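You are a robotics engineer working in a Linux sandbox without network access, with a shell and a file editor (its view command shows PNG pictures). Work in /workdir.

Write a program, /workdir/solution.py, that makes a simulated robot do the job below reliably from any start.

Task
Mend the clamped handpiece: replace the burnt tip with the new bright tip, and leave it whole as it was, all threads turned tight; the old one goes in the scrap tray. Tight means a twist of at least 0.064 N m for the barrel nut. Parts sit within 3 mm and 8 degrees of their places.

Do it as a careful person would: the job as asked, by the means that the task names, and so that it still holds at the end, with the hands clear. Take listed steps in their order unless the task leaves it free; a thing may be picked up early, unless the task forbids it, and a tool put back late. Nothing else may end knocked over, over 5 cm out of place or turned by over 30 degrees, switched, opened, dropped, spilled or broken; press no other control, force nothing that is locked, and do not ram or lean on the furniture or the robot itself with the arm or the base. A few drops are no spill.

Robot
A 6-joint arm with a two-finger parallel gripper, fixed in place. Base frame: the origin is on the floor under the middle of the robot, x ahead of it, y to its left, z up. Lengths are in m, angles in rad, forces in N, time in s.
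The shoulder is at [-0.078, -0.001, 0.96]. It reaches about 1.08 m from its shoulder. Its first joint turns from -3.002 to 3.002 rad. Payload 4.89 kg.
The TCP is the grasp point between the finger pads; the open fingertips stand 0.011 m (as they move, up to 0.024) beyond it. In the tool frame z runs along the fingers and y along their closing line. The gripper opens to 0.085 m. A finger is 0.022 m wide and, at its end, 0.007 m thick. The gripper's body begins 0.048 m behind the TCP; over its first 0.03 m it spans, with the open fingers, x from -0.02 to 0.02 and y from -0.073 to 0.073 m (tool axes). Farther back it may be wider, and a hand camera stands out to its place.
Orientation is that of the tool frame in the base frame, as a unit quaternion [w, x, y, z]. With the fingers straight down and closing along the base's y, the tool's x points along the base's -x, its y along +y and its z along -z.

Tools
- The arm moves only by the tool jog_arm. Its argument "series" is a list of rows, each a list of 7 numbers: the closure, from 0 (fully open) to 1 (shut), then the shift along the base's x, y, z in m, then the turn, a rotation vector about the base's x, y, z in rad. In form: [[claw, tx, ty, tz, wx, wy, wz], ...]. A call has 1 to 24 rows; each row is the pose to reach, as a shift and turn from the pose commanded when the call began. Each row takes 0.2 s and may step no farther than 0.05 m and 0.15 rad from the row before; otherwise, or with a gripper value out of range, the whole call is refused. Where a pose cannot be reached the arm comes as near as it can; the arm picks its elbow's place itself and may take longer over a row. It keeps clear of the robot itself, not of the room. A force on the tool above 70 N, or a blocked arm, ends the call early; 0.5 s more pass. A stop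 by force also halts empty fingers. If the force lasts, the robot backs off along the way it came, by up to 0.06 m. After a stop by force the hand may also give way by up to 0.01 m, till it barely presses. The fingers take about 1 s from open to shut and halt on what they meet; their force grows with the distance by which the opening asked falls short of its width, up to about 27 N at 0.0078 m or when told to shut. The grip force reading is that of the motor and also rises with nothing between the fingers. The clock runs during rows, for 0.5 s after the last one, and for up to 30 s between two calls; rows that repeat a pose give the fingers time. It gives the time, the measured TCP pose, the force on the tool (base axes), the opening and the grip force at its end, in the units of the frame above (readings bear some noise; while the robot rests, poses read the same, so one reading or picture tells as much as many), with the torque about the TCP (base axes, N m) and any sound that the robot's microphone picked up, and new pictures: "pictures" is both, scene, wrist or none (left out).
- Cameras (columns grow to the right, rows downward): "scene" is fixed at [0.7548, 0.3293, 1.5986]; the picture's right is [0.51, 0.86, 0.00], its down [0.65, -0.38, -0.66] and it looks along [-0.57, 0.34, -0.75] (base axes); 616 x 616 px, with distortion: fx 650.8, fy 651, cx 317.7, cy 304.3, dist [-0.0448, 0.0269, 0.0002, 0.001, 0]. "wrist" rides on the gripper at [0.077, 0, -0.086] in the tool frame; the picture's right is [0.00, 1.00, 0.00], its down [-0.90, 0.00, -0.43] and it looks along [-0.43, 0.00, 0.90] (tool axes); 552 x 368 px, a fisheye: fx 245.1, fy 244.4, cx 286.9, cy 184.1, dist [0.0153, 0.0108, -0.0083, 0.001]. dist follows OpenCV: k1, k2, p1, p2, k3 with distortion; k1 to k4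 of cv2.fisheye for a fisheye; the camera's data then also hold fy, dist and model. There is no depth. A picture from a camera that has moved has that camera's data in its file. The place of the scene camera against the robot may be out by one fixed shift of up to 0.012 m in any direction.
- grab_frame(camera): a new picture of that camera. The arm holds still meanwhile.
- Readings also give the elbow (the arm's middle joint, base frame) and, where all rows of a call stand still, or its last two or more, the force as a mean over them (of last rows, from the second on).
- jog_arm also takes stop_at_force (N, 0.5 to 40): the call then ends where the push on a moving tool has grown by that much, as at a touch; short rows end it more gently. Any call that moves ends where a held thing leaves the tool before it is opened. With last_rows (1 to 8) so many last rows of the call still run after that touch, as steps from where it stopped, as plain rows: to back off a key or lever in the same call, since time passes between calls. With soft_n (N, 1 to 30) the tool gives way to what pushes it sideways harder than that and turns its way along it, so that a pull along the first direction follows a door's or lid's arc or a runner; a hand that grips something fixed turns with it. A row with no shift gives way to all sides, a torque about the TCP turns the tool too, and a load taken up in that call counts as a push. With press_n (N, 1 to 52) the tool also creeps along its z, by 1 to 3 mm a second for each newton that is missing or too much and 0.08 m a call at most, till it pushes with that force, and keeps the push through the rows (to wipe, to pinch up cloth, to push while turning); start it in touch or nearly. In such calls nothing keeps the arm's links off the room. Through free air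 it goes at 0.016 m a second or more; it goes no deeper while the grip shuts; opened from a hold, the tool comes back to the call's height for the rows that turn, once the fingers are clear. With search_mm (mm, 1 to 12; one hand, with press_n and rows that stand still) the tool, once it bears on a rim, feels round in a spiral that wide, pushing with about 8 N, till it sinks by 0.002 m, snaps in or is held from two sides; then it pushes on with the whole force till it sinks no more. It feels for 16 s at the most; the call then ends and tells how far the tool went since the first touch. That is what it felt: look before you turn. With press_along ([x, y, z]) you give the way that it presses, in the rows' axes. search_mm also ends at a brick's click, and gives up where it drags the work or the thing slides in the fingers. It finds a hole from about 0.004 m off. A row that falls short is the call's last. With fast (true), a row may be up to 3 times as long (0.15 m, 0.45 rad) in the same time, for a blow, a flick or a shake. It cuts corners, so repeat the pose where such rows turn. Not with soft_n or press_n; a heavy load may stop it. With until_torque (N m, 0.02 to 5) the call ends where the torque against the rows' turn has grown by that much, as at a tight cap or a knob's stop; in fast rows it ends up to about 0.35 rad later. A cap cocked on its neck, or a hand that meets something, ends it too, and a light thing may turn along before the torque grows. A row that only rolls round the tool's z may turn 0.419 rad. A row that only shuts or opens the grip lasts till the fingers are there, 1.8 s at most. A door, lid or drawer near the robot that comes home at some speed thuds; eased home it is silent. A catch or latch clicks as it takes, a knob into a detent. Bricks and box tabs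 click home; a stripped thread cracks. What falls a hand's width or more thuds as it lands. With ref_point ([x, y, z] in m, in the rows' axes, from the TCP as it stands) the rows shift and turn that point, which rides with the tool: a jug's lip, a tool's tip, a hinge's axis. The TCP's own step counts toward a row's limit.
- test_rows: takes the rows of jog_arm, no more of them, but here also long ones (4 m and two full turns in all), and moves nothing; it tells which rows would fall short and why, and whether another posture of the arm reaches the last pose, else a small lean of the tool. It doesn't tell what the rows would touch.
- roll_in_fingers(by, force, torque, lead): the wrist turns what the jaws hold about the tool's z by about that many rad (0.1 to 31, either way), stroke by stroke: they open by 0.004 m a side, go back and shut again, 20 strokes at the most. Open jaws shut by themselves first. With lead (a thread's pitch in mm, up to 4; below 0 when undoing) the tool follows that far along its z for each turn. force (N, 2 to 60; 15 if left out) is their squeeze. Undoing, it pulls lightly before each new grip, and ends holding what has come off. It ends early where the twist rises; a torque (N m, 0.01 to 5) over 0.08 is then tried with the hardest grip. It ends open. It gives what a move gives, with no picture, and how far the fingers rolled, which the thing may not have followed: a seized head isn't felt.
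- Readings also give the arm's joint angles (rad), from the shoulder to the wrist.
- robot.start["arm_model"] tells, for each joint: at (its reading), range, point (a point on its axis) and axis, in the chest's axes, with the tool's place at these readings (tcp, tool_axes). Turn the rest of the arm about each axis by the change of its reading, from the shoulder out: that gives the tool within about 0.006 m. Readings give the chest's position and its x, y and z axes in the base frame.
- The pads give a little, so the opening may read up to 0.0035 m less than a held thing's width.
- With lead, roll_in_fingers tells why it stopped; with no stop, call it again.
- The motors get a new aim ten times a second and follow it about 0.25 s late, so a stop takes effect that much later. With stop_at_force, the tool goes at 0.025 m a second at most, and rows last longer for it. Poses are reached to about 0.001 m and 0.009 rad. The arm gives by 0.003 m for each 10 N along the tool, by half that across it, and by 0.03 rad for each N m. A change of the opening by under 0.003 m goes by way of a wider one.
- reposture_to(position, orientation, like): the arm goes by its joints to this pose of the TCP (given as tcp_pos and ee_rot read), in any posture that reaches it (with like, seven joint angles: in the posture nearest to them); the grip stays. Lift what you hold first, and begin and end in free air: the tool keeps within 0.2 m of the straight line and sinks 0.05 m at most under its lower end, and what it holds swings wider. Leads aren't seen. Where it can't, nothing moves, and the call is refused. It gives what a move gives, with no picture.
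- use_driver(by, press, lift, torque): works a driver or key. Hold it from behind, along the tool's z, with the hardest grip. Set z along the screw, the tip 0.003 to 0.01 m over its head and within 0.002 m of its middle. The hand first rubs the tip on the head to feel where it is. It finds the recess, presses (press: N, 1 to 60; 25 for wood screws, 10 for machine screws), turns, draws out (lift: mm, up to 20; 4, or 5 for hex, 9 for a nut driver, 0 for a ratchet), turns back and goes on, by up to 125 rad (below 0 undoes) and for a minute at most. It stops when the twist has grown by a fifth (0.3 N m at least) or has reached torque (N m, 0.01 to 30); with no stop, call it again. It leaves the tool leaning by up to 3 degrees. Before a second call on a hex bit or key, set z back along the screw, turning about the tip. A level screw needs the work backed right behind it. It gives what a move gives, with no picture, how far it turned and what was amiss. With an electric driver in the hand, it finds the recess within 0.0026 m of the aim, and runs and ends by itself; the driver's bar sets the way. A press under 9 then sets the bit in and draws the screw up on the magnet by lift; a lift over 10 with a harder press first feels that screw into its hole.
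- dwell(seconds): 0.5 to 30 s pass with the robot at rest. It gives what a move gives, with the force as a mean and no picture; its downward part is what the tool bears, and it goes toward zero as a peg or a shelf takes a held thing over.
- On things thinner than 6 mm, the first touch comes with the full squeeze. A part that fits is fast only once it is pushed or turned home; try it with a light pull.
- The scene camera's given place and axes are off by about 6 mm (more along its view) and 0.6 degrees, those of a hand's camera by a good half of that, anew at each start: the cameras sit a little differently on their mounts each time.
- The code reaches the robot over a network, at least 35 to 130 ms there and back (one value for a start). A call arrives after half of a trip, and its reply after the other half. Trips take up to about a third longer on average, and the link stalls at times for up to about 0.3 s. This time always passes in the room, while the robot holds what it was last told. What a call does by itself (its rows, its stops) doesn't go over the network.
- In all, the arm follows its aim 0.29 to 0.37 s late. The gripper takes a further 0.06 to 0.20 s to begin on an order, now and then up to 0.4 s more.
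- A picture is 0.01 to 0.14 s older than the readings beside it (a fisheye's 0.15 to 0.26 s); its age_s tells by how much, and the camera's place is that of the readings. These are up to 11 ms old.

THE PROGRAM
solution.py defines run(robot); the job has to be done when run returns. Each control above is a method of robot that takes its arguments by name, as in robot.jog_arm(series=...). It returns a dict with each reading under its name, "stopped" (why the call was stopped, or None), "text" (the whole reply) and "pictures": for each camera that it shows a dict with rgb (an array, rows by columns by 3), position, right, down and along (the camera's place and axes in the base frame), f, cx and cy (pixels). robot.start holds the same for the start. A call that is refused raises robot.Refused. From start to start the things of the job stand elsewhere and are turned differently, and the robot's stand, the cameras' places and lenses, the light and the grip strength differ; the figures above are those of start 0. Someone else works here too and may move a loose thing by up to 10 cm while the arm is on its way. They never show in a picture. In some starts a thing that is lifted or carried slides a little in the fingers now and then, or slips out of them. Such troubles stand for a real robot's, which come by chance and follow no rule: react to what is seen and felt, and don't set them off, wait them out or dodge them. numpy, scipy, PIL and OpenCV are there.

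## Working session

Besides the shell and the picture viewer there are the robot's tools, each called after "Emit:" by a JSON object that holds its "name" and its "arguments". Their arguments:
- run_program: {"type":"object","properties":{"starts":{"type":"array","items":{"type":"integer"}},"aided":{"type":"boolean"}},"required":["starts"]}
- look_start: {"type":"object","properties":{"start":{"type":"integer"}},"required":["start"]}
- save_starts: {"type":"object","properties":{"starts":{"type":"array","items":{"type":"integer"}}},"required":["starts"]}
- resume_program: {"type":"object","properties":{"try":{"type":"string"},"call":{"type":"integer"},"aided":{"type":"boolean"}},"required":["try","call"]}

Start 0 reads:
clock: 0.0
tcp_pos: [-0.0776, 0.555, 1.1451]
ee_rot: [0.0, 0.0, 1.0, 0.0]
wrist_force: [0.5, 0.3, 0.1]
torque: [0.01, 0.02, -0.04]
gripper_width: 0.0851
finger_force: 0.1
joint angles: [1.578, 0.152, 0.0, 1.401, 1.553, 1.571, 1.578]
elbow: [0.0515, 0.0642, 1.3789]
chest position: [-0.0001, 0.0001, 0.9599]
chest axes: [[1.0, 0.0, 0.0], [0.0, 1.0, 0.0], [0.0, 0.0, 1.0]]
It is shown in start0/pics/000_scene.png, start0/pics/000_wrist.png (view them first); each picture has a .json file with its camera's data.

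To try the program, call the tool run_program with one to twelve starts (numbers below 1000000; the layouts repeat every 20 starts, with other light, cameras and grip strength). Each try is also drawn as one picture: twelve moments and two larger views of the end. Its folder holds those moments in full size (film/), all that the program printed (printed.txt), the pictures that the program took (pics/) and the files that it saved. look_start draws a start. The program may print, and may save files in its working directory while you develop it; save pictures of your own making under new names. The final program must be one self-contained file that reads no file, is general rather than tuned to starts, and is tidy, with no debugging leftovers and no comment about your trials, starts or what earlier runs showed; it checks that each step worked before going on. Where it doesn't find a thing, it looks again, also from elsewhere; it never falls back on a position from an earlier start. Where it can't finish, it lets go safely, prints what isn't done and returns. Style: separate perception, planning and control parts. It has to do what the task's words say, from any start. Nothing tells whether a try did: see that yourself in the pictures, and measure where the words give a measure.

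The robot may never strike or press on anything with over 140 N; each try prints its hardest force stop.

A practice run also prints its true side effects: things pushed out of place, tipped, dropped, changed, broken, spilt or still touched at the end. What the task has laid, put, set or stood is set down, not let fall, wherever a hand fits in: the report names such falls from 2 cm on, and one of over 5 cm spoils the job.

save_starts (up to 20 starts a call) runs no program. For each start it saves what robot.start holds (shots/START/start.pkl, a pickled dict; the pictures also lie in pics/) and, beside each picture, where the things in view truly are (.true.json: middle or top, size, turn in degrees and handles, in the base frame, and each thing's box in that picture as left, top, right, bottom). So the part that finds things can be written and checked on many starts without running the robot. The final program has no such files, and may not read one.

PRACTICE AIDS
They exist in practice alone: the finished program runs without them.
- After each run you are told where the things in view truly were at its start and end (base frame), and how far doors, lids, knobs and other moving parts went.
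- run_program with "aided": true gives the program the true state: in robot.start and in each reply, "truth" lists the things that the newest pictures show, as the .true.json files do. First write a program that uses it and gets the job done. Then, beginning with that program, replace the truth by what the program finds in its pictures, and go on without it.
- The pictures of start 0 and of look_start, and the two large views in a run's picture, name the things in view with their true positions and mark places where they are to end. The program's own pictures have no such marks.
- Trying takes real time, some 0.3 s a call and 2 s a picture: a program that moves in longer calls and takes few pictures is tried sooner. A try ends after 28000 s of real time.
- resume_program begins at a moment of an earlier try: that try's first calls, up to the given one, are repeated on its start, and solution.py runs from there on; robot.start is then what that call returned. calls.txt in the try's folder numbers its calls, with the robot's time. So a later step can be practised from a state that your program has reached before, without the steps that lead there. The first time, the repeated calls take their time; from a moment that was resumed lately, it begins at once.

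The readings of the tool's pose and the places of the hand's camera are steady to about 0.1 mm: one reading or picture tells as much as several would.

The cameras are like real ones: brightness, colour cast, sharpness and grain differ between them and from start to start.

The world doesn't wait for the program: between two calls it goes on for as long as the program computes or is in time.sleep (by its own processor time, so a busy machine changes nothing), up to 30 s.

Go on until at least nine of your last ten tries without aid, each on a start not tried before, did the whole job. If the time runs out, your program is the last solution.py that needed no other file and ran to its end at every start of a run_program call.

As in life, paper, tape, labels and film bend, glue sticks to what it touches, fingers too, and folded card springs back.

```bash
cd /workdir; ls -laR . | head -50; cat start0/pics/*.json; nproc; free -g; python3 -c "import cv2, scipy, numpy; print(cv2.__version__, scipy.__version__, numpy.__version__)"
```

```text
.:
total 16
drwxr-xr-x  4 agent agent 4096 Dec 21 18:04 .
drwxr-xr-x 22 root  root  4096 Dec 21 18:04 ..
drwxr-xr-x  2 agent agent 4096 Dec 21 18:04 pics
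drwxr-xr-x  3 agent agent 4096 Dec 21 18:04 start0

./pics:
total 8
drwxr-xr-x 2 agent agent 4096 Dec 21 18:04 .
drwxr-xr-x 4 agent agent 4096 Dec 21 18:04 ..

./start0:
total 12
drwxr-xr-x 3 agent agent 4096 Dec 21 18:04 .
drwxr-xr-x 4 agent agent 4096 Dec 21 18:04 ..
drwxr-xr-x 2 agent agent 4096 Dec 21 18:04 pics

./start0/pics:
total 724
drwxr-xr-x 2 agent agent   4096 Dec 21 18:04 .
drwxr-xr-x 3 agent agent   4096 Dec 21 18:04 ..
-rw-r--r-- 1 agent agent    273 Jan  1  1970 000_scene.json
-rw-r--r-- 1 agent agent 468634 Jan  1  1970 000_scene.png
-rw-r--r-- 1 agent agent    272 Jan  1  1970 000_wrist.json
-rw-r--r-- 1 agent agent 251024 Jan  1  1970 000_wrist.png
{"position": [0.7548, 0.3293, 1.5986], "right": [0.5092, 0.8607, 0.0], "down": [0.6468, -0.3827, -0.6597], "along": [-0.5677, 0.3359, -0.7516], "f": 650.8, "cx": 317.7, "cy": 304.3, "fy": 651.0, "dist": [-0.0448, 0.0269, 0.0002, 0.001, 0], "model": "radial", "age_s": 0.09}{"position": [-0.1546, 0.555, 1.2317], "right": [-0.0005, 1.0, -0.0004], "down": [0.9025, 0.0006, 0.4308], "along": [0.4308, -0.0001, -0.9025], "f": 245.1, "cx": 286.9, "cy": 184.1, "fy": 244.4, "dist": [0.0153, 0.0108, -0.0083, 0.001], "model": "fisheye", "age_s": 0.212}2
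               total        used        free      shared  buff/cache   available
Mem:               3           0           3           0           0           3
Swap:              0           0           0
4.12.0 1.16.1 2.3.5
```

View /workdir/start0/pics/000_scene.png

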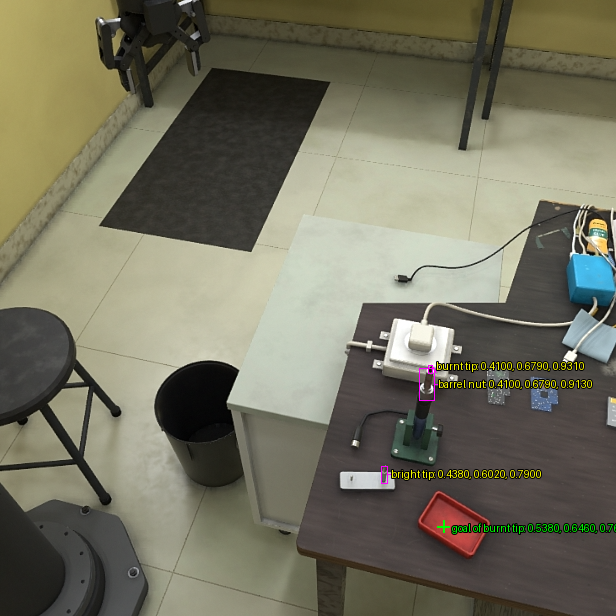

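View /workdir/start0/pics/000_wrist.png

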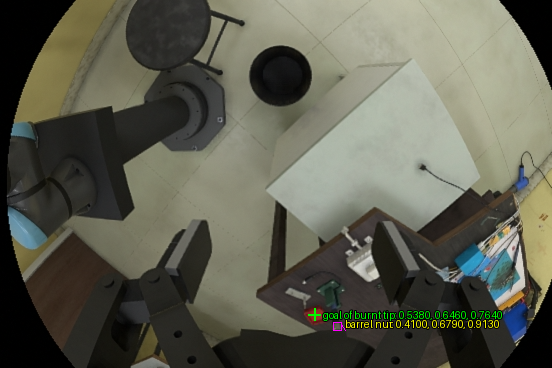

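Emit:
{"name": "save_starts", "arguments": {"starts": [0,1,2,3,4,5,6,7,8,9,10,11,12,13,14,15,16,17,18,19]}}

```text
shots/0: start.pkl, pics/000_scene.true.json, pics/000_wrist.true.json
shots/1: start.pkl, pics/000_scene.true.json, pics/000_wrist.true.json
shots/2: start.pkl, pics/000_scene.true.json, pics/000_wrist.true.json
shots/3: start.pkl, pics/000_scene.true.json, pics/000_wrist.true.json
shots/4: start.pkl, pics/000_scene.true.json, pics/000_wrist.true.json
shots/5: start.pkl, pics/000_scene.true.json, pics/000_wrist.true.json
shots/6: start.pkl, pics/000_scene.true.json, pics/000_wrist.true.json
shots/7: start.pkl, pics/000_scene.true.json, pics/000_wrist.true.json
shots/8: start.pkl, pics/000_scene.true.json, pics/000_wrist.true.json
shots/9: start.pkl, pics/000_scene.true.json, pics/000_wrist.true.json
shots/10: start.pkl, pics/000_scene.true.json, pics/000_wrist.true.json
shots/11: start.pkl, pics/000_scene.true.json, pics/000_wrist.true.json
shots/12: start.pkl, pics/000_scene.true.json, pics/000_wrist.true.json
shots/13: start.pkl, pics/000_scene.true.json, pics/000_wrist.true.json
shots/14: start.pkl, pics/000_scene.true.json, pics/000_wrist.true.json
shots/15: start.pkl, pics/000_scene.true.json, pics/000_wrist.true.json
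shots/16: start.pkl, pics/000_scene.true.json, pics/000_wrist.true.json
shots/17: start.pkl, pics/000_scene.true.json, pics/000_wrist.true.json
shots/18: start.pkl, pics/000_scene.true.json, pics/000_wrist.true.json
shots/19: start.pkl, pics/000_scene.true.json, pics/000_wrist.true.json
```

```bash
cd /workdir; python3 -c "
from PIL import Image
im=Image.open('start0/pics/000_scene.png').crop((320,300,520,570)).resize((1000,1350),Image.LANCZOS); im.save('/tmp/a.png')"
```

```text
(no output)
```

View /tmp/a.png

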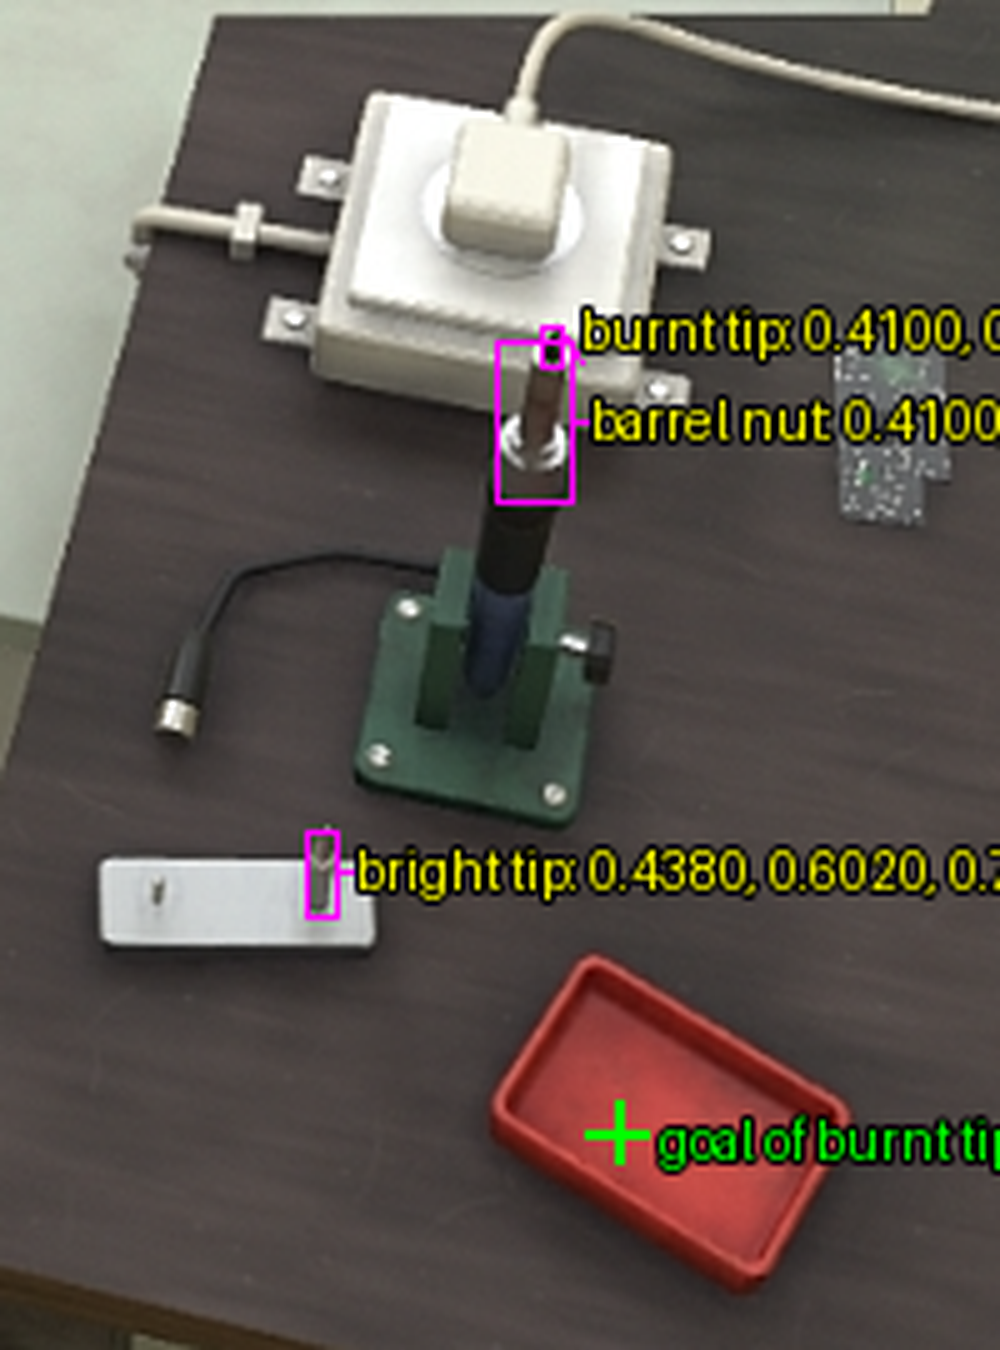

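```bash
cd /workdir; ls shots/0 shots/0/pics; cat shots/0/pics/000_scene.true.json; echo; cat shots/0/pics/000_wrist.true.json; echo; python3 -c "
import pickle
s=pickle.load(open('shots/0/start.pkl','rb'))
for k,v in s.items():
    if k=='pictures':
        for c,p in v.items(): print(c,{a:(b if a!='rgb' else b.shape) for a,b in p.items()})
    else: print(k,':',v)
"
```

```text
shots/0:
pics
start.pkl

shots/0/pics:
000_scene.json
000_scene.png
000_scene.true.json
000_wrist.json
000_wrist.png
000_wrist.true.json
{"time_s": 0.0, "things": [{"name": "bright tip", "centre": [0.438, 0.602, 0.79], "size": [0.006, 0.006, 0.042], "yaw": 58.0, "tilt": 0, "foot_top_z": [0.769, 0.811], "box": [381, 466, 387, 483]}, {"name": "barrel nut", "centre": [0.41, 0.679, 0.913], "size": [0.018, 0.017, 0.054], "yaw": 45.0, "tilt": 0, "foot_top_z": [0.886, 0.939], "box": [419, 368, 434, 400]}, {"name": "burnt tip", "centre": [0.41, 0.679, 0.931], "size": [0.006, 0.006, 0.042], "yaw": 45.0, "tilt": 0, "foot_top_z": [0.91, 0.952], "box": [428, 365, 432, 373]}, {"name": "scrap", "top": [0.538, 0.646, 0.764], "size": [0.05, 0.074], "yaw": 114.0}]}
{"time_s": 0.0, "things": [{"name": "bright tip", "centre": [0.438, 0.602, 0.79], "size": [0.006, 0.006, 0.042], "yaw": 58.0, "tilt": 0, "foot_top_z": [0.769, 0.811]}, {"name": "barrel nut", "centre": [0.41, 0.679, 0.913], "size": [0.018, 0.017, 0.054], "yaw": 45.0, "tilt": 0, "foot_top_z": [0.886, 0.939], "box": [333, 322, 341, 330]}, {"name": "burnt tip", "centre": [0.41, 0.679, 0.931], "size": [0.006, 0.006, 0.042], "yaw": 45.0, "tilt": 0, "foot_top_z": [0.91, 0.952]}, {"name": "scrap", "top": [0.538, 0.646, 0.764], "size": [0.05, 0.074], "yaw": 114.0}]}
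stopped : None
text : clock: 0.0
tcp_pos: [-0.0776, 0.555, 1.1451]
ee_rot: [0.0, 0.0, 1.0, 0.0]
wrist_force: [0.5, 0.3, 0.1]
torque: [0.01, 0.02, -0.04]
gripper_width: 0.0851
finger_force: 0.1
joint angles: [1.578, 0.152, 0.0, 1.401, 1.553, 1.571, 1.578]
elbow: [0.0515, 0.0642, 1.3789]
chest position: [-0.0001, 0.0001, 0.9599]
chest axes: [[1.0, 0.0, 0.0], [0.0, 1.0, 0.0], [0.0, 0.0, 1.0]]
clock : 0.0
tcp_pos : [-0.0776, 0.555, 1.1451]
ee_rot : [0.0, 0.0, 1.0, 0.0]
wrist_force : [0.5, 0.3, 0.1]
torque : [0.01, 0.02, -0.04]
gripper_width : 0.0851
finger_force : 0.1
joint angles : [1.578, 0.152, 0.0, 1.401, 1.553, 1.571, 1.578]
elbow : [0.0515, 0.0642, 1.3789]
chest position : [-0.0001, 0.0001, 0.9599]
chest axes : [[1.0, 0.0, 0.0], [0.0, 1.0, 0.0], [0.0, 0.0, 1.0]]
scene {'position': array([0.7548, 0.3293, 1.5986]), 'right': array([0.5092, 0.8607, 0.    ]), 'down': array([ 0.6468, -0.3827, -0.6597]), 'along': array([-0.5677,  0.3359, -0.7516]), 'f': 650.8, 'cx': 317.7, 'cy': 304.3, 'fy': 651.0, 'dist': array([-0.0448,  0.0269,  0.0002,  0.001 ,  0.    ]), 'model': 'radial', 'age_s': 0.09, 'rgb': (616, 616, 3)}
wrist {'position': array([-0.1546,  0.555 ,  1.2317]), 'right': array([-5.e-04,  1.e+00, -4.e-04]), 'down': array([9.025e-01, 6.000e-04, 4.308e-01]), 'along': array([ 4.308e-01, -1.000e-04, -9.025e-01]), 'f': 245.1, 'cx': 286.9, 'cy': 184.1, 'fy': 244.4, 'dist': array([ 0.0153,  0.0108, -0.0083,  0.001 ]), 'model': 'fisheye', 'age_s': 0.212, 'rgb': (368, 552, 3)}
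arm_model : {'at': [1.5776, 0.15149, 0.0, 1.4015, 1.55299, 1.5708, 1.5776], 'range': [[-2.96706, 2.96706], [-1.65806, 1.95477], [0.0, 0.0], [0.03491, 2.86234], [-1.15192, 4.76475], [-2.96706, 2.96706], [-3.05433, 3.05433]], 'point': [[0.06, 0.0, 0.0], [-0.078, -0.0009, 0.0], [-0.078, -0.0009, 0.0], [0.0526, 0.0641, 0.4201], [0.0499, 0.456, 0.4271], [-0.0771, 0.4551, 0.4271], [-0.0778, 0.5551, 0.3271]], 'axis': [[0.0, 0.0, 1.0], [-1.0, -0.0067, 0.0], [0.0, 0.0, 0.0], [-1.0, -0.0067, 0.0], [1.0, 0.0067, 0.0], [0.0067, -1.0, 0.0], [0.0, 0.0, -1.0]], 'slides': [False, False, False, False, False, False, False], 'tcp': [-0.0778, 0.5551, 0.1851], 'tool_axes': [[-1.0, 0.0, 0.0], [0.0, 1.0, 0.0], [0.0, 0.0, -1.0]]}
```

```bash
cd /workdir; python3 -c "
import pickle, json, numpy as np
from PIL import Image
for i in range(20):
    s=pickle.load(open(f'shots/{i}/start.pkl','rb'))
    t=json.load(open(f'shots/{i}/pics/000_scene.true.json'))
    print(i,s['tcp_pos'],s['ee_rot'],s['pictures']['scene']['position'],s['pictures']['scene']['rgb'].shape,s['pictures']['scene']['f'],s['pictures']['wrist']['rgb'].shape,s['pictures']['wrist']['f'])
    print('   ',json.dumps(t))
for g in range(5):
    W=Image.new('RGB',(1232,1232))
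    for j in range(4):
        s=pickle.load(open(f'shots/{g*4+j}/start.pkl','rb'))
        W.paste(Image.fromarray(s['pictures']['scene']['rgb']),((j%2)*616,(j//2)*616))
    W.save(f'/tmp/g{g}.png')
"
```

```text
0 [-0.0776, 0.555, 1.1451] [0.0, 0.0, 1.0, 0.0] [0.7548 0.3293 1.5986] (616, 616, 3) 650.8 (368, 552, 3) 245.1
    {"time_s": 0.0, "things": [{"name": "bright tip", "centre": [0.438, 0.602, 0.79], "size": [0.006, 0.006, 0.042], "yaw": 58.0, "tilt": 0, "foot_top_z": [0.769, 0.811], "box": [381, 466, 387, 483]}, {"name": "barrel nut", "centre": [0.41, 0.679, 0.913], "size": [0.018, 0.017, 0.054], "yaw": 45.0, "tilt": 0, "foot_top_z": [0.886, 0.939], "box": [419, 368, 434, 400]}, {"name": "burnt tip", "centre": [0.41, 0.679, 0.931], "size": [0.006, 0.006, 0.042], "yaw": 45.0, "tilt": 0, "foot_top_z": [0.91, 0.952], "box": [428, 365, 432, 373]}, {"name": "scrap", "top": [0.538, 0.646, 0.764], "size": [0.05, 0.074], "yaw": 114.0}]}
1 [0.5297, -0.1838, 1.2119] [0.001, 0.001, 1.0, 0.0] [1.0238 0.1877 1.4846] (616, 616, 3) 661.0 (368, 552, 3) 245.1
    {"time_s": 0.0, "things": [{"name": "bright tip", "centre": [0.53, 0.111, 0.79], "size": [0.006, 0.006, 0.042], "yaw": 7.0, "tilt": 0, "foot_top_z": [0.769, 0.811], "box": [386, 443, 393, 465]}, {"name": "barrel nut", "centre": [0.57, 0.19, 0.913], "size": [0.018, 0.017, 0.054], "yaw": 0.0, "tilt": 0, "foot_top_z": [0.886, 0.939], "box": [447, 416, 467, 457]}, {"name": "burnt tip", "centre": [0.57, 0.19, 0.931], "size": [0.006, 0.006, 0.042], "yaw": 0.0, "tilt": 0, "foot_top_z": [0.91, 0.952], "box": [460, 412, 464, 422]}, {"name": "scrap", "top": [0.615, 0.064, 0.764], "size": [0.05, 0.074], "yaw": 133.0}]}
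2 [0.517, -0.2168, 1.1643] [0.0, 0.0, 1.0, 0.0] [1.0918 0.5355 1.4165] (616, 616, 3) 603.2 (368, 552, 3) 245.1
    {"time_s": 0.0, "things": [{"name": "bright tip", "centre": [0.734, 0.037, 0.79], "size": [0.006, 0.006, 0.042], "yaw": 0.0, "tilt": 0, "foot_top_z": [0.769, 0.811], "box": [217, 397, 223, 420]}, {"name": "barrel nut", "centre": [0.72, 0.19, 0.913], "size": [0.018, 0.017, 0.054], "yaw": 0.0, "tilt": 0, "foot_top_z": [0.886, 0.939], "box": [296, 373, 311, 412]}, {"name": "burnt tip", "centre": [0.72, 0.19, 0.931], "size": [0.006, 0.006, 0.042], "yaw": 0.0, "tilt": 0, "foot_top_z": [0.91, 0.952], "box": [301, 367, 305, 377]}, {"name": "scrap", "top": [0.804, 0.176, 0.764], "size": [0.05, 0.074], "yaw": -100.0}]}
3 [0.2407, -0.3863, 1.1881] [0.0, 0.0, 1.0, 0.0] [ 0.3184 -0.9807  1.4149] (616, 616, 3) 736.7 (368, 552, 3) 245.1
    {"time_s": 0.0, "things": [{"name": "bright tip", "centre": [0.551, -0.496, 0.79], "size": [0.006, 0.006, 0.042], "yaw": -52.0, "tilt": 0, "foot_top_z": [0.769, 0.811], "box": [404, 536, 412, 566]}, {"name": "barrel nut", "centre": [0.608, -0.339, 0.913], "size": [0.018, 0.017, 0.054], "yaw": -45.0, "tilt": 0, "foot_top_z": [0.886, 0.939], "box": [404, 343, 420, 387]}, {"name": "burnt tip", "centre": [0.608, -0.339, 0.931], "size": [0.006, 0.006, 0.042], "yaw": -45.0, "tilt": 0, "foot_top_z": [0.91, 0.952], "box": [412, 336, 416, 347]}, {"name": "scrap", "top": [0.612, -0.424, 0.764], "size": [0.05, 0.074], "yaw": 120.0}]}
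4 [0.4384, -0.2446, 1.1424] [0.0, 0.0, 1.0, 0.0] [-0.3626 -0.4203  1.4554] (616, 616, 3) 802.5 (368, 552, 3) 245.1
    {"time_s": 0.0, "things": [{"name": "bright tip", "centre": [0.26, -0.606, 0.79], "size": [0.006, 0.006, 0.042], "yaw": -77.0, "tilt": 0, "foot_top_z": [0.769, 0.811], "box": [456, 508, 464, 537]}, {"name": "barrel nut", "centre": [0.39, -0.57, 0.913], "size": [0.018, 0.017, 0.054], "yaw": -90.0, "tilt": 0, "foot_top_z": [0.886, 0.939], "box": [410, 343, 426, 387]}, {"name": "burnt tip", "centre": [0.39, -0.57, 0.931], "size": [0.006, 0.006, 0.042], "yaw": -90.0, "tilt": 0, "foot_top_z": [0.91, 0.952], "box": [418, 336, 422, 347]}, {"name": "scrap", "top": [0.385, -0.649, 0.764], "size": [0.05, 0.074], "yaw": 108.0}]}
5 [0.4343, -0.1822, 1.2349] [0.0, 0.0, 1.0, -0.001] [ 1.3485 -0.2333  1.781 ] (616, 616, 3) 802.5 (368, 552, 3) 245.1
    {"time_s": 0.0, "things": [{"name": "bright tip", "centre": [0.599, 0.087, 0.79], "size": [0.006, 0.006, 0.042], "yaw": 7.0, "tilt": 0, "foot_top_z": [0.769, 0.811], "box": [363, 424, 367, 443]}, {"name": "barrel nut", "centre": [0.62, 0.24, 0.913], "size": [0.018, 0.017, 0.054], "yaw": 0.0, "tilt": 0, "foot_top_z": [0.886, 0.939], "box": [460, 352, 474, 383]}, {"name": "scrap", "top": [0.706, 0.201, 0.764], "size": [0.05, 0.074], "yaw": 127.0}]}
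6 [0.3386, 0.3126, 1.1556] [0.0, 0.0, 1.0, 0.0] [1.0917 0.3703 1.4538] (616, 616, 3) 628.9 (368, 552, 3) 245.1
    {"time_s": 0.0, "things": [{"name": "bright tip", "centre": [0.648, 0.181, 0.79], "size": [0.006, 0.006, 0.042], "yaw": 33.0, "tilt": 0, "foot_top_z": [0.769, 0.811], "box": [237, 471, 244, 493]}, {"name": "barrel nut", "centre": [0.57, 0.24, 0.913], "size": [0.018, 0.017, 0.054], "yaw": 0.0, "tilt": 0, "foot_top_z": [0.886, 0.939], "box": [293, 358, 308, 398]}, {"name": "burnt tip", "centre": [0.57, 0.24, 0.931], "size": [0.006, 0.006, 0.042], "yaw": 0.0, "tilt": 0, "foot_top_z": [0.91, 0.952], "box": [299, 352, 303, 362]}, {"name": "scrap", "top": [0.655, 0.278, 0.764], "size": [0.05, 0.074], "yaw": 18.0}, {"name": "charger plug", "centre": [0.55, 0.395, 0.802], "size": [0.036, 0.04, 0.043], "yaw": 180.0, "tilt": 0, "foot_top_z": [0.78, 0.823], "box": [405, 426, 449, 460]}]}
7 [0.1385, 0.4535, 1.1885] [0.0, 0.0, 1.0, 0.0] [-0.1432  0.8052  1.5635] (616, 616, 3) 802.5 (368, 552, 3) 245.1
    {"time_s": 0.0, "things": [{"name": "bright tip", "centre": [0.399, 0.536, 0.79], "size": [0.006, 0.006, 0.042], "yaw": 53.0, "tilt": 0, "foot_top_z": [0.769, 0.811], "box": [210, 356, 217, 379]}, {"name": "barrel nut", "centre": [0.269, 0.608, 0.913], "size": [0.018, 0.017, 0.054], "yaw": 45.0, "tilt": 0, "foot_top_z": [0.886, 0.939], "box": [204, 391, 224, 434]}, {"name": "burnt tip", "centre": [0.269, 0.608, 0.931], "size": [0.006, 0.006, 0.042], "yaw": 45.0, "tilt": 0, "foot_top_z": [0.91, 0.952], "box": [207, 387, 212, 398]}, {"name": "scrap", "top": [0.344, 0.658, 0.764], "size": [0.05, 0.074], "yaw": 9.0}]}
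8 [0.5283, -0.1875, 1.2073] [0.0, 0.0, 1.0, 0.0] [ 0.9853 -0.3762  1.4736] (616, 616, 3) 773.5 (368, 552, 3) 245.1
    {"time_s": 0.0, "things": [{"name": "bright tip", "centre": [0.592, 0.084, 0.79], "size": [0.006, 0.006, 0.042], "yaw": -11.0, "tilt": 0, "foot_top_z": [0.769, 0.811], "box": [379, 480, 386, 508]}, {"name": "barrel nut", "centre": [0.62, 0.24, 0.913], "size": [0.018, 0.017, 0.054], "yaw": 0.0, "tilt": 0, "foot_top_z": [0.886, 0.939], "box": [490, 344, 509, 388]}, {"name": "burnt tip", "centre": [0.62, 0.24, 0.931], "size": [0.006, 0.006, 0.042], "yaw": 0.0, "tilt": 0, "foot_top_z": [0.91, 0.952], "box": [502, 337, 506, 347]}, {"name": "scrap", "top": [0.697, 0.146, 0.764], "size": [0.05, 0.074], "yaw": 148.0}]}
9 [0.4913, -0.0369, 1.2009] [0.0, 0.0, 1.0, 0.0] [ 1.0304 -0.3409  1.4188] (616, 616, 3) 734.9 (368, 552, 3) 245.1
    {"time_s": 0.0, "things": [{"name": "bright tip", "centre": [0.684, 0.107, 0.79], "size": [0.006, 0.006, 0.042], "yaw": 20.0, "tilt": 0, "foot_top_z": [0.769, 0.811], "box": [371, 485, 378, 514]}, {"name": "barrel nut", "centre": [0.72, 0.19, 0.913], "size": [0.018, 0.017, 0.054], "yaw": 0.0, "tilt": 0, "foot_top_z": [0.886, 0.939], "box": [448, 373, 466, 420]}, {"name": "burnt tip", "centre": [0.72, 0.19, 0.931], "size": [0.006, 0.006, 0.042], "yaw": 0.0, "tilt": 0, "foot_top_z": [0.91, 0.952], "box": [459, 366, 464, 378]}, {"name": "scrap", "top": [0.76, 0.117, 0.764], "size": [0.05, 0.074], "yaw": 4.0}]}
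10 [0.4879, -0.276, 1.1634] [0.0, 0.0, 1.0, 0.0] [ 1.1342 -0.0831  1.5723] (616, 616, 3) 611.4 (368, 552, 3) 245.1
    {"time_s": 0.0, "things": [{"name": "bright tip", "centre": [0.78, 0.127, 0.79], "size": [0.006, 0.006, 0.042], "yaw": 1.0, "tilt": 0, "foot_top_z": [0.769, 0.811], "box": [437, 475, 445, 492]}, {"name": "barrel nut", "centre": [0.72, 0.19, 0.913], "size": [0.018, 0.017, 0.054], "yaw": 0.0, "tilt": 0, "foot_top_z": [0.886, 0.939], "box": [478, 375, 497, 407]}, {"name": "scrap", "top": [0.763, 0.046, 0.764], "size": [0.05, 0.074], "yaw": -85.0}]}
11 [0.5046, -0.2442, 1.1793] [0.0, 0.0, 1.0, 0.0] [1.0998 0.2921 1.4779] (616, 616, 3) 628.0 (368, 552, 3) 245.1
    {"time_s": 0.0, "things": [{"name": "bright tip", "centre": [0.539, 0.019, 0.79], "size": [0.006, 0.006, 0.042], "yaw": 31.0, "tilt": 0, "foot_top_z": [0.769, 0.811], "box": [329, 374, 334, 395]}, {"name": "barrel nut", "centre": [0.57, 0.14, 0.913], "size": [0.018, 0.017, 0.054], "yaw": 0.0, "tilt": 0, "foot_top_z": [0.886, 0.939], "box": [398, 350, 413, 387]}, {"name": "burnt tip", "centre": [0.57, 0.14, 0.931], "size": [0.006, 0.006, 0.042], "yaw": 0.0, "tilt": 0, "foot_top_z": [0.91, 0.952], "box": [406, 346, 411, 354]}, {"name": "scrap", "top": [0.653, 0.184, 0.764], "size": [0.05, 0.074], "yaw": -31.0}]}
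12 [-0.0831, 0.5228, 1.1699] [0.001, -0.001, 1.0, 0.001] [0.2427 1.1654 1.5563] (616, 616, 3) 662.1 (368, 552, 3) 245.1
    {"time_s": 0.0, "things": [{"name": "bright tip", "centre": [0.456, 0.57, 0.79], "size": [0.006, 0.006, 0.042], "yaw": 43.0, "tilt": 0, "foot_top_z": [0.769, 0.811], "box": [135, 387, 144, 406]}, {"name": "barrel nut", "centre": [0.375, 0.644, 0.913], "size": [0.018, 0.017, 0.054], "yaw": 45.0, "tilt": 0, "foot_top_z": [0.886, 0.939], "box": [171, 362, 189, 398]}, {"name": "scrap", "top": [0.437, 0.719, 0.764], "size": [0.05, 0.074], "yaw": 72.0}]}
13 [0.3233, 0.2148, 1.2337] [0.0, 0.0, 1.0, 0.0] [1.1668 0.0639 1.5613] (616, 616, 3) 538.8 (368, 552, 3) 245.1
    {"time_s": 0.0, "things": [{"name": "bright tip", "centre": [0.735, 0.135, 0.79], "size": [0.006, 0.006, 0.042], "yaw": -37.0, "tilt": 0, "foot_top_z": [0.769, 0.811], "box": [292, 447, 298, 462]}, {"name": "barrel nut", "centre": [0.77, 0.24, 0.913], "size": [0.018, 0.017, 0.054], "yaw": 0.0, "tilt": 0, "foot_top_z": [0.886, 0.939], "box": [362, 403, 374, 432]}, {"name": "scrap", "top": [0.855, 0.16, 0.764], "size": [0.05, 0.074], "yaw": 0.0}]}
14 [-0.0532, 0.453, 1.1472] [0.0, 0.0, 1.0, 0.001] [0.0787 0.969  1.5998] (616, 616, 3) 802.5 (368, 552, 3) 245.1
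    {"time_s": 0.0, "things": [{"name": "bright tip", "centre": [0.414, 0.556, 0.79], "size": [0.006, 0.006, 0.042], "yaw": 26.0, "tilt": 0, "foot_top_z": [0.769, 0.811], "box": [181, 414, 190, 436]}, {"name": "barrel nut", "centre": [0.304, 0.573, 0.913], "size": [0.018, 0.017, 0.054], "yaw": 45.0, "tilt": 0, "foot_top_z": [0.886, 0.939], "box": [251, 389, 270, 429]}, {"name": "burnt tip", "centre": [0.304, 0.573, 0.931], "size": [0.006, 0.006, 0.042], "yaw": 45.0, "tilt": 0, "foot_top_z": [0.91, 0.952], "box": [254, 385, 260, 395]}, {"name": "scrap", "top": [0.364, 0.637, 0.764], "size": [0.05, 0.074], "yaw": 127.0}]}
15 [0.1128, 0.4608, 1.2243] [0.0, 0.0, 1.0, 0.0] [0.5076 0.9862 1.6123] (616, 616, 3) 641.6 (368, 552, 3) 245.1
    {"time_s": 0.0, "things": [{"name": "bright tip", "centre": [0.443, 0.589, 0.79], "size": [0.006, 0.006, 0.042], "yaw": 45.0, "tilt": 0, "foot_top_z": [0.769, 0.811], "box": [261, 434, 268, 450]}, {"name": "barrel nut", "centre": [0.41, 0.679, 0.913], "size": [0.018, 0.017, 0.054], "yaw": 45.0, "tilt": 0, "foot_top_z": [0.886, 0.939], "box": [300, 436, 315, 467]}, {"name": "burnt tip", "centre": [0.41, 0.679, 0.931], "size": [0.006, 0.006, 0.042], "yaw": 45.0, "tilt": 0, "foot_top_z": [0.91, 0.952], "box": [304, 434, 308, 442]}, {"name": "scrap", "top": [0.53, 0.626, 0.764], "size": [0.05, 0.074], "yaw": -71.0}]}
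16 [0.5041, -0.2455, 1.2234] [0.0, 0.0, 1.0, 0.0] [ 1.0856 -0.2299  1.5405] (616, 616, 3) 618.9 (368, 552, 3) 245.1
    {"time_s": 0.0, "things": [{"name": "bright tip", "centre": [0.639, 0.065, 0.79], "size": [0.006, 0.006, 0.042], "yaw": -12.0, "tilt": 0, "foot_top_z": [0.769, 0.811], "box": [383, 427, 389, 445]}, {"name": "barrel nut", "centre": [0.67, 0.19, 0.913], "size": [0.018, 0.017, 0.054], "yaw": 0.0, "tilt": 0, "foot_top_z": [0.886, 0.939], "box": [477, 355, 495, 389]}, {"name": "scrap", "top": [0.73, 0.071, 0.764], "size": [0.05, 0.074], "yaw": -130.0}]}
17 [0.2447, 0.4063, 1.2301] [0.0, 0.0, 1.0, 0.0] [ 0.4777 -0.361   1.6339] (616, 616, 3) 618.7 (368, 552, 3) 245.1
    {"time_s": 0.0, "things": [{"name": "bright tip", "centre": [0.763, 0.113, 0.79], "size": [0.006, 0.006, 0.042], "yaw": -8.0, "tilt": 0, "foot_top_z": [0.769, 0.811], "box": [462, 465, 469, 482]}, {"name": "barrel nut", "centre": [0.77, 0.24, 0.913], "size": [0.018, 0.017, 0.054], "yaw": 0.0, "tilt": 0, "foot_top_z": [0.886, 0.939], "box": [454, 344, 469, 373]}, {"name": "scrap", "top": [0.852, 0.196, 0.764], "size": [0.05, 0.074], "yaw": 118.0}]}
18 [0.4934, 0.1321, 1.1928] [0.0, 0.0, 1.0, 0.0] [1.0481 0.3573 1.4365] (616, 616, 3) 518.3 (368, 552, 3) 245.1
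    {"time_s": 0.0, "things": [{"name": "bright tip", "centre": [0.326, 0.681, 0.79], "size": [0.006, 0.006, 0.042], "yaw": -94.0, "tilt": 0, "foot_top_z": [0.769, 0.811], "box": [458, 368, 463, 386]}, {"name": "barrel nut", "centre": [0.44, 0.68, 0.913], "size": [0.018, 0.017, 0.054], "yaw": -90.0, "tilt": 0, "foot_top_z": [0.886, 0.939], "box": [485, 350, 500, 382]}, {"name": "scrap", "top": [0.445, 0.589, 0.764], "size": [0.05, 0.074], "yaw": 146.0}, {"name": "parts tray", "centre": [0.565, 0.18, 0.766], "size": [0.12, 0.08, 0.012], "yaw": 92.0, "tilt": 0, "foot_top_z": [0.76, 0.772], "box": [128, 486, 218, 547]}, {"name": "brass wool", "centre": [0.585, 0.03, 0.776], "size": [0.05, 0.048, 0.024], "yaw": 90.0, "tilt": 0, "foot_top_z": [0.764, 0.788], "box": [47, 512, 85, 548]}, {"name": "tip cleaner cup", "centre": [0.585, 0.03, 0.772], "size": [0.066, 0.066, 0.024], "yaw": 90.0, "tilt": 0, "foot_top_z": [0.76, 0.784], "box": [39, 506, 93, 557]}]}
19 [0.3828, 0.3207, 1.1944] [0.0, 0.0, 1.0, 0.0] [ 0.9617 -0.0795  1.5962] (616, 616, 3) 635.8 (368, 552, 3) 245.1
    {"time_s": 0.0, "things": [{"name": "bright tip", "centre": [0.678, 0.136, 0.79], "size": [0.006, 0.006, 0.042], "yaw": -1.0, "tilt": 0, "foot_top_z": [0.769, 0.811], "box": [320, 481, 325, 496]}, {"name": "barrel nut", "centre": [0.72, 0.24, 0.913], "size": [0.018, 0.017, 0.054], "yaw": 0.0, "tilt": 0, "foot_top_z": [0.886, 0.939], "box": [401, 411, 417, 442]}, {"name": "scrap", "top": [0.757, 0.14, 0.764], "size": [0.05, 0.074], "yaw": 27.0}]}
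```

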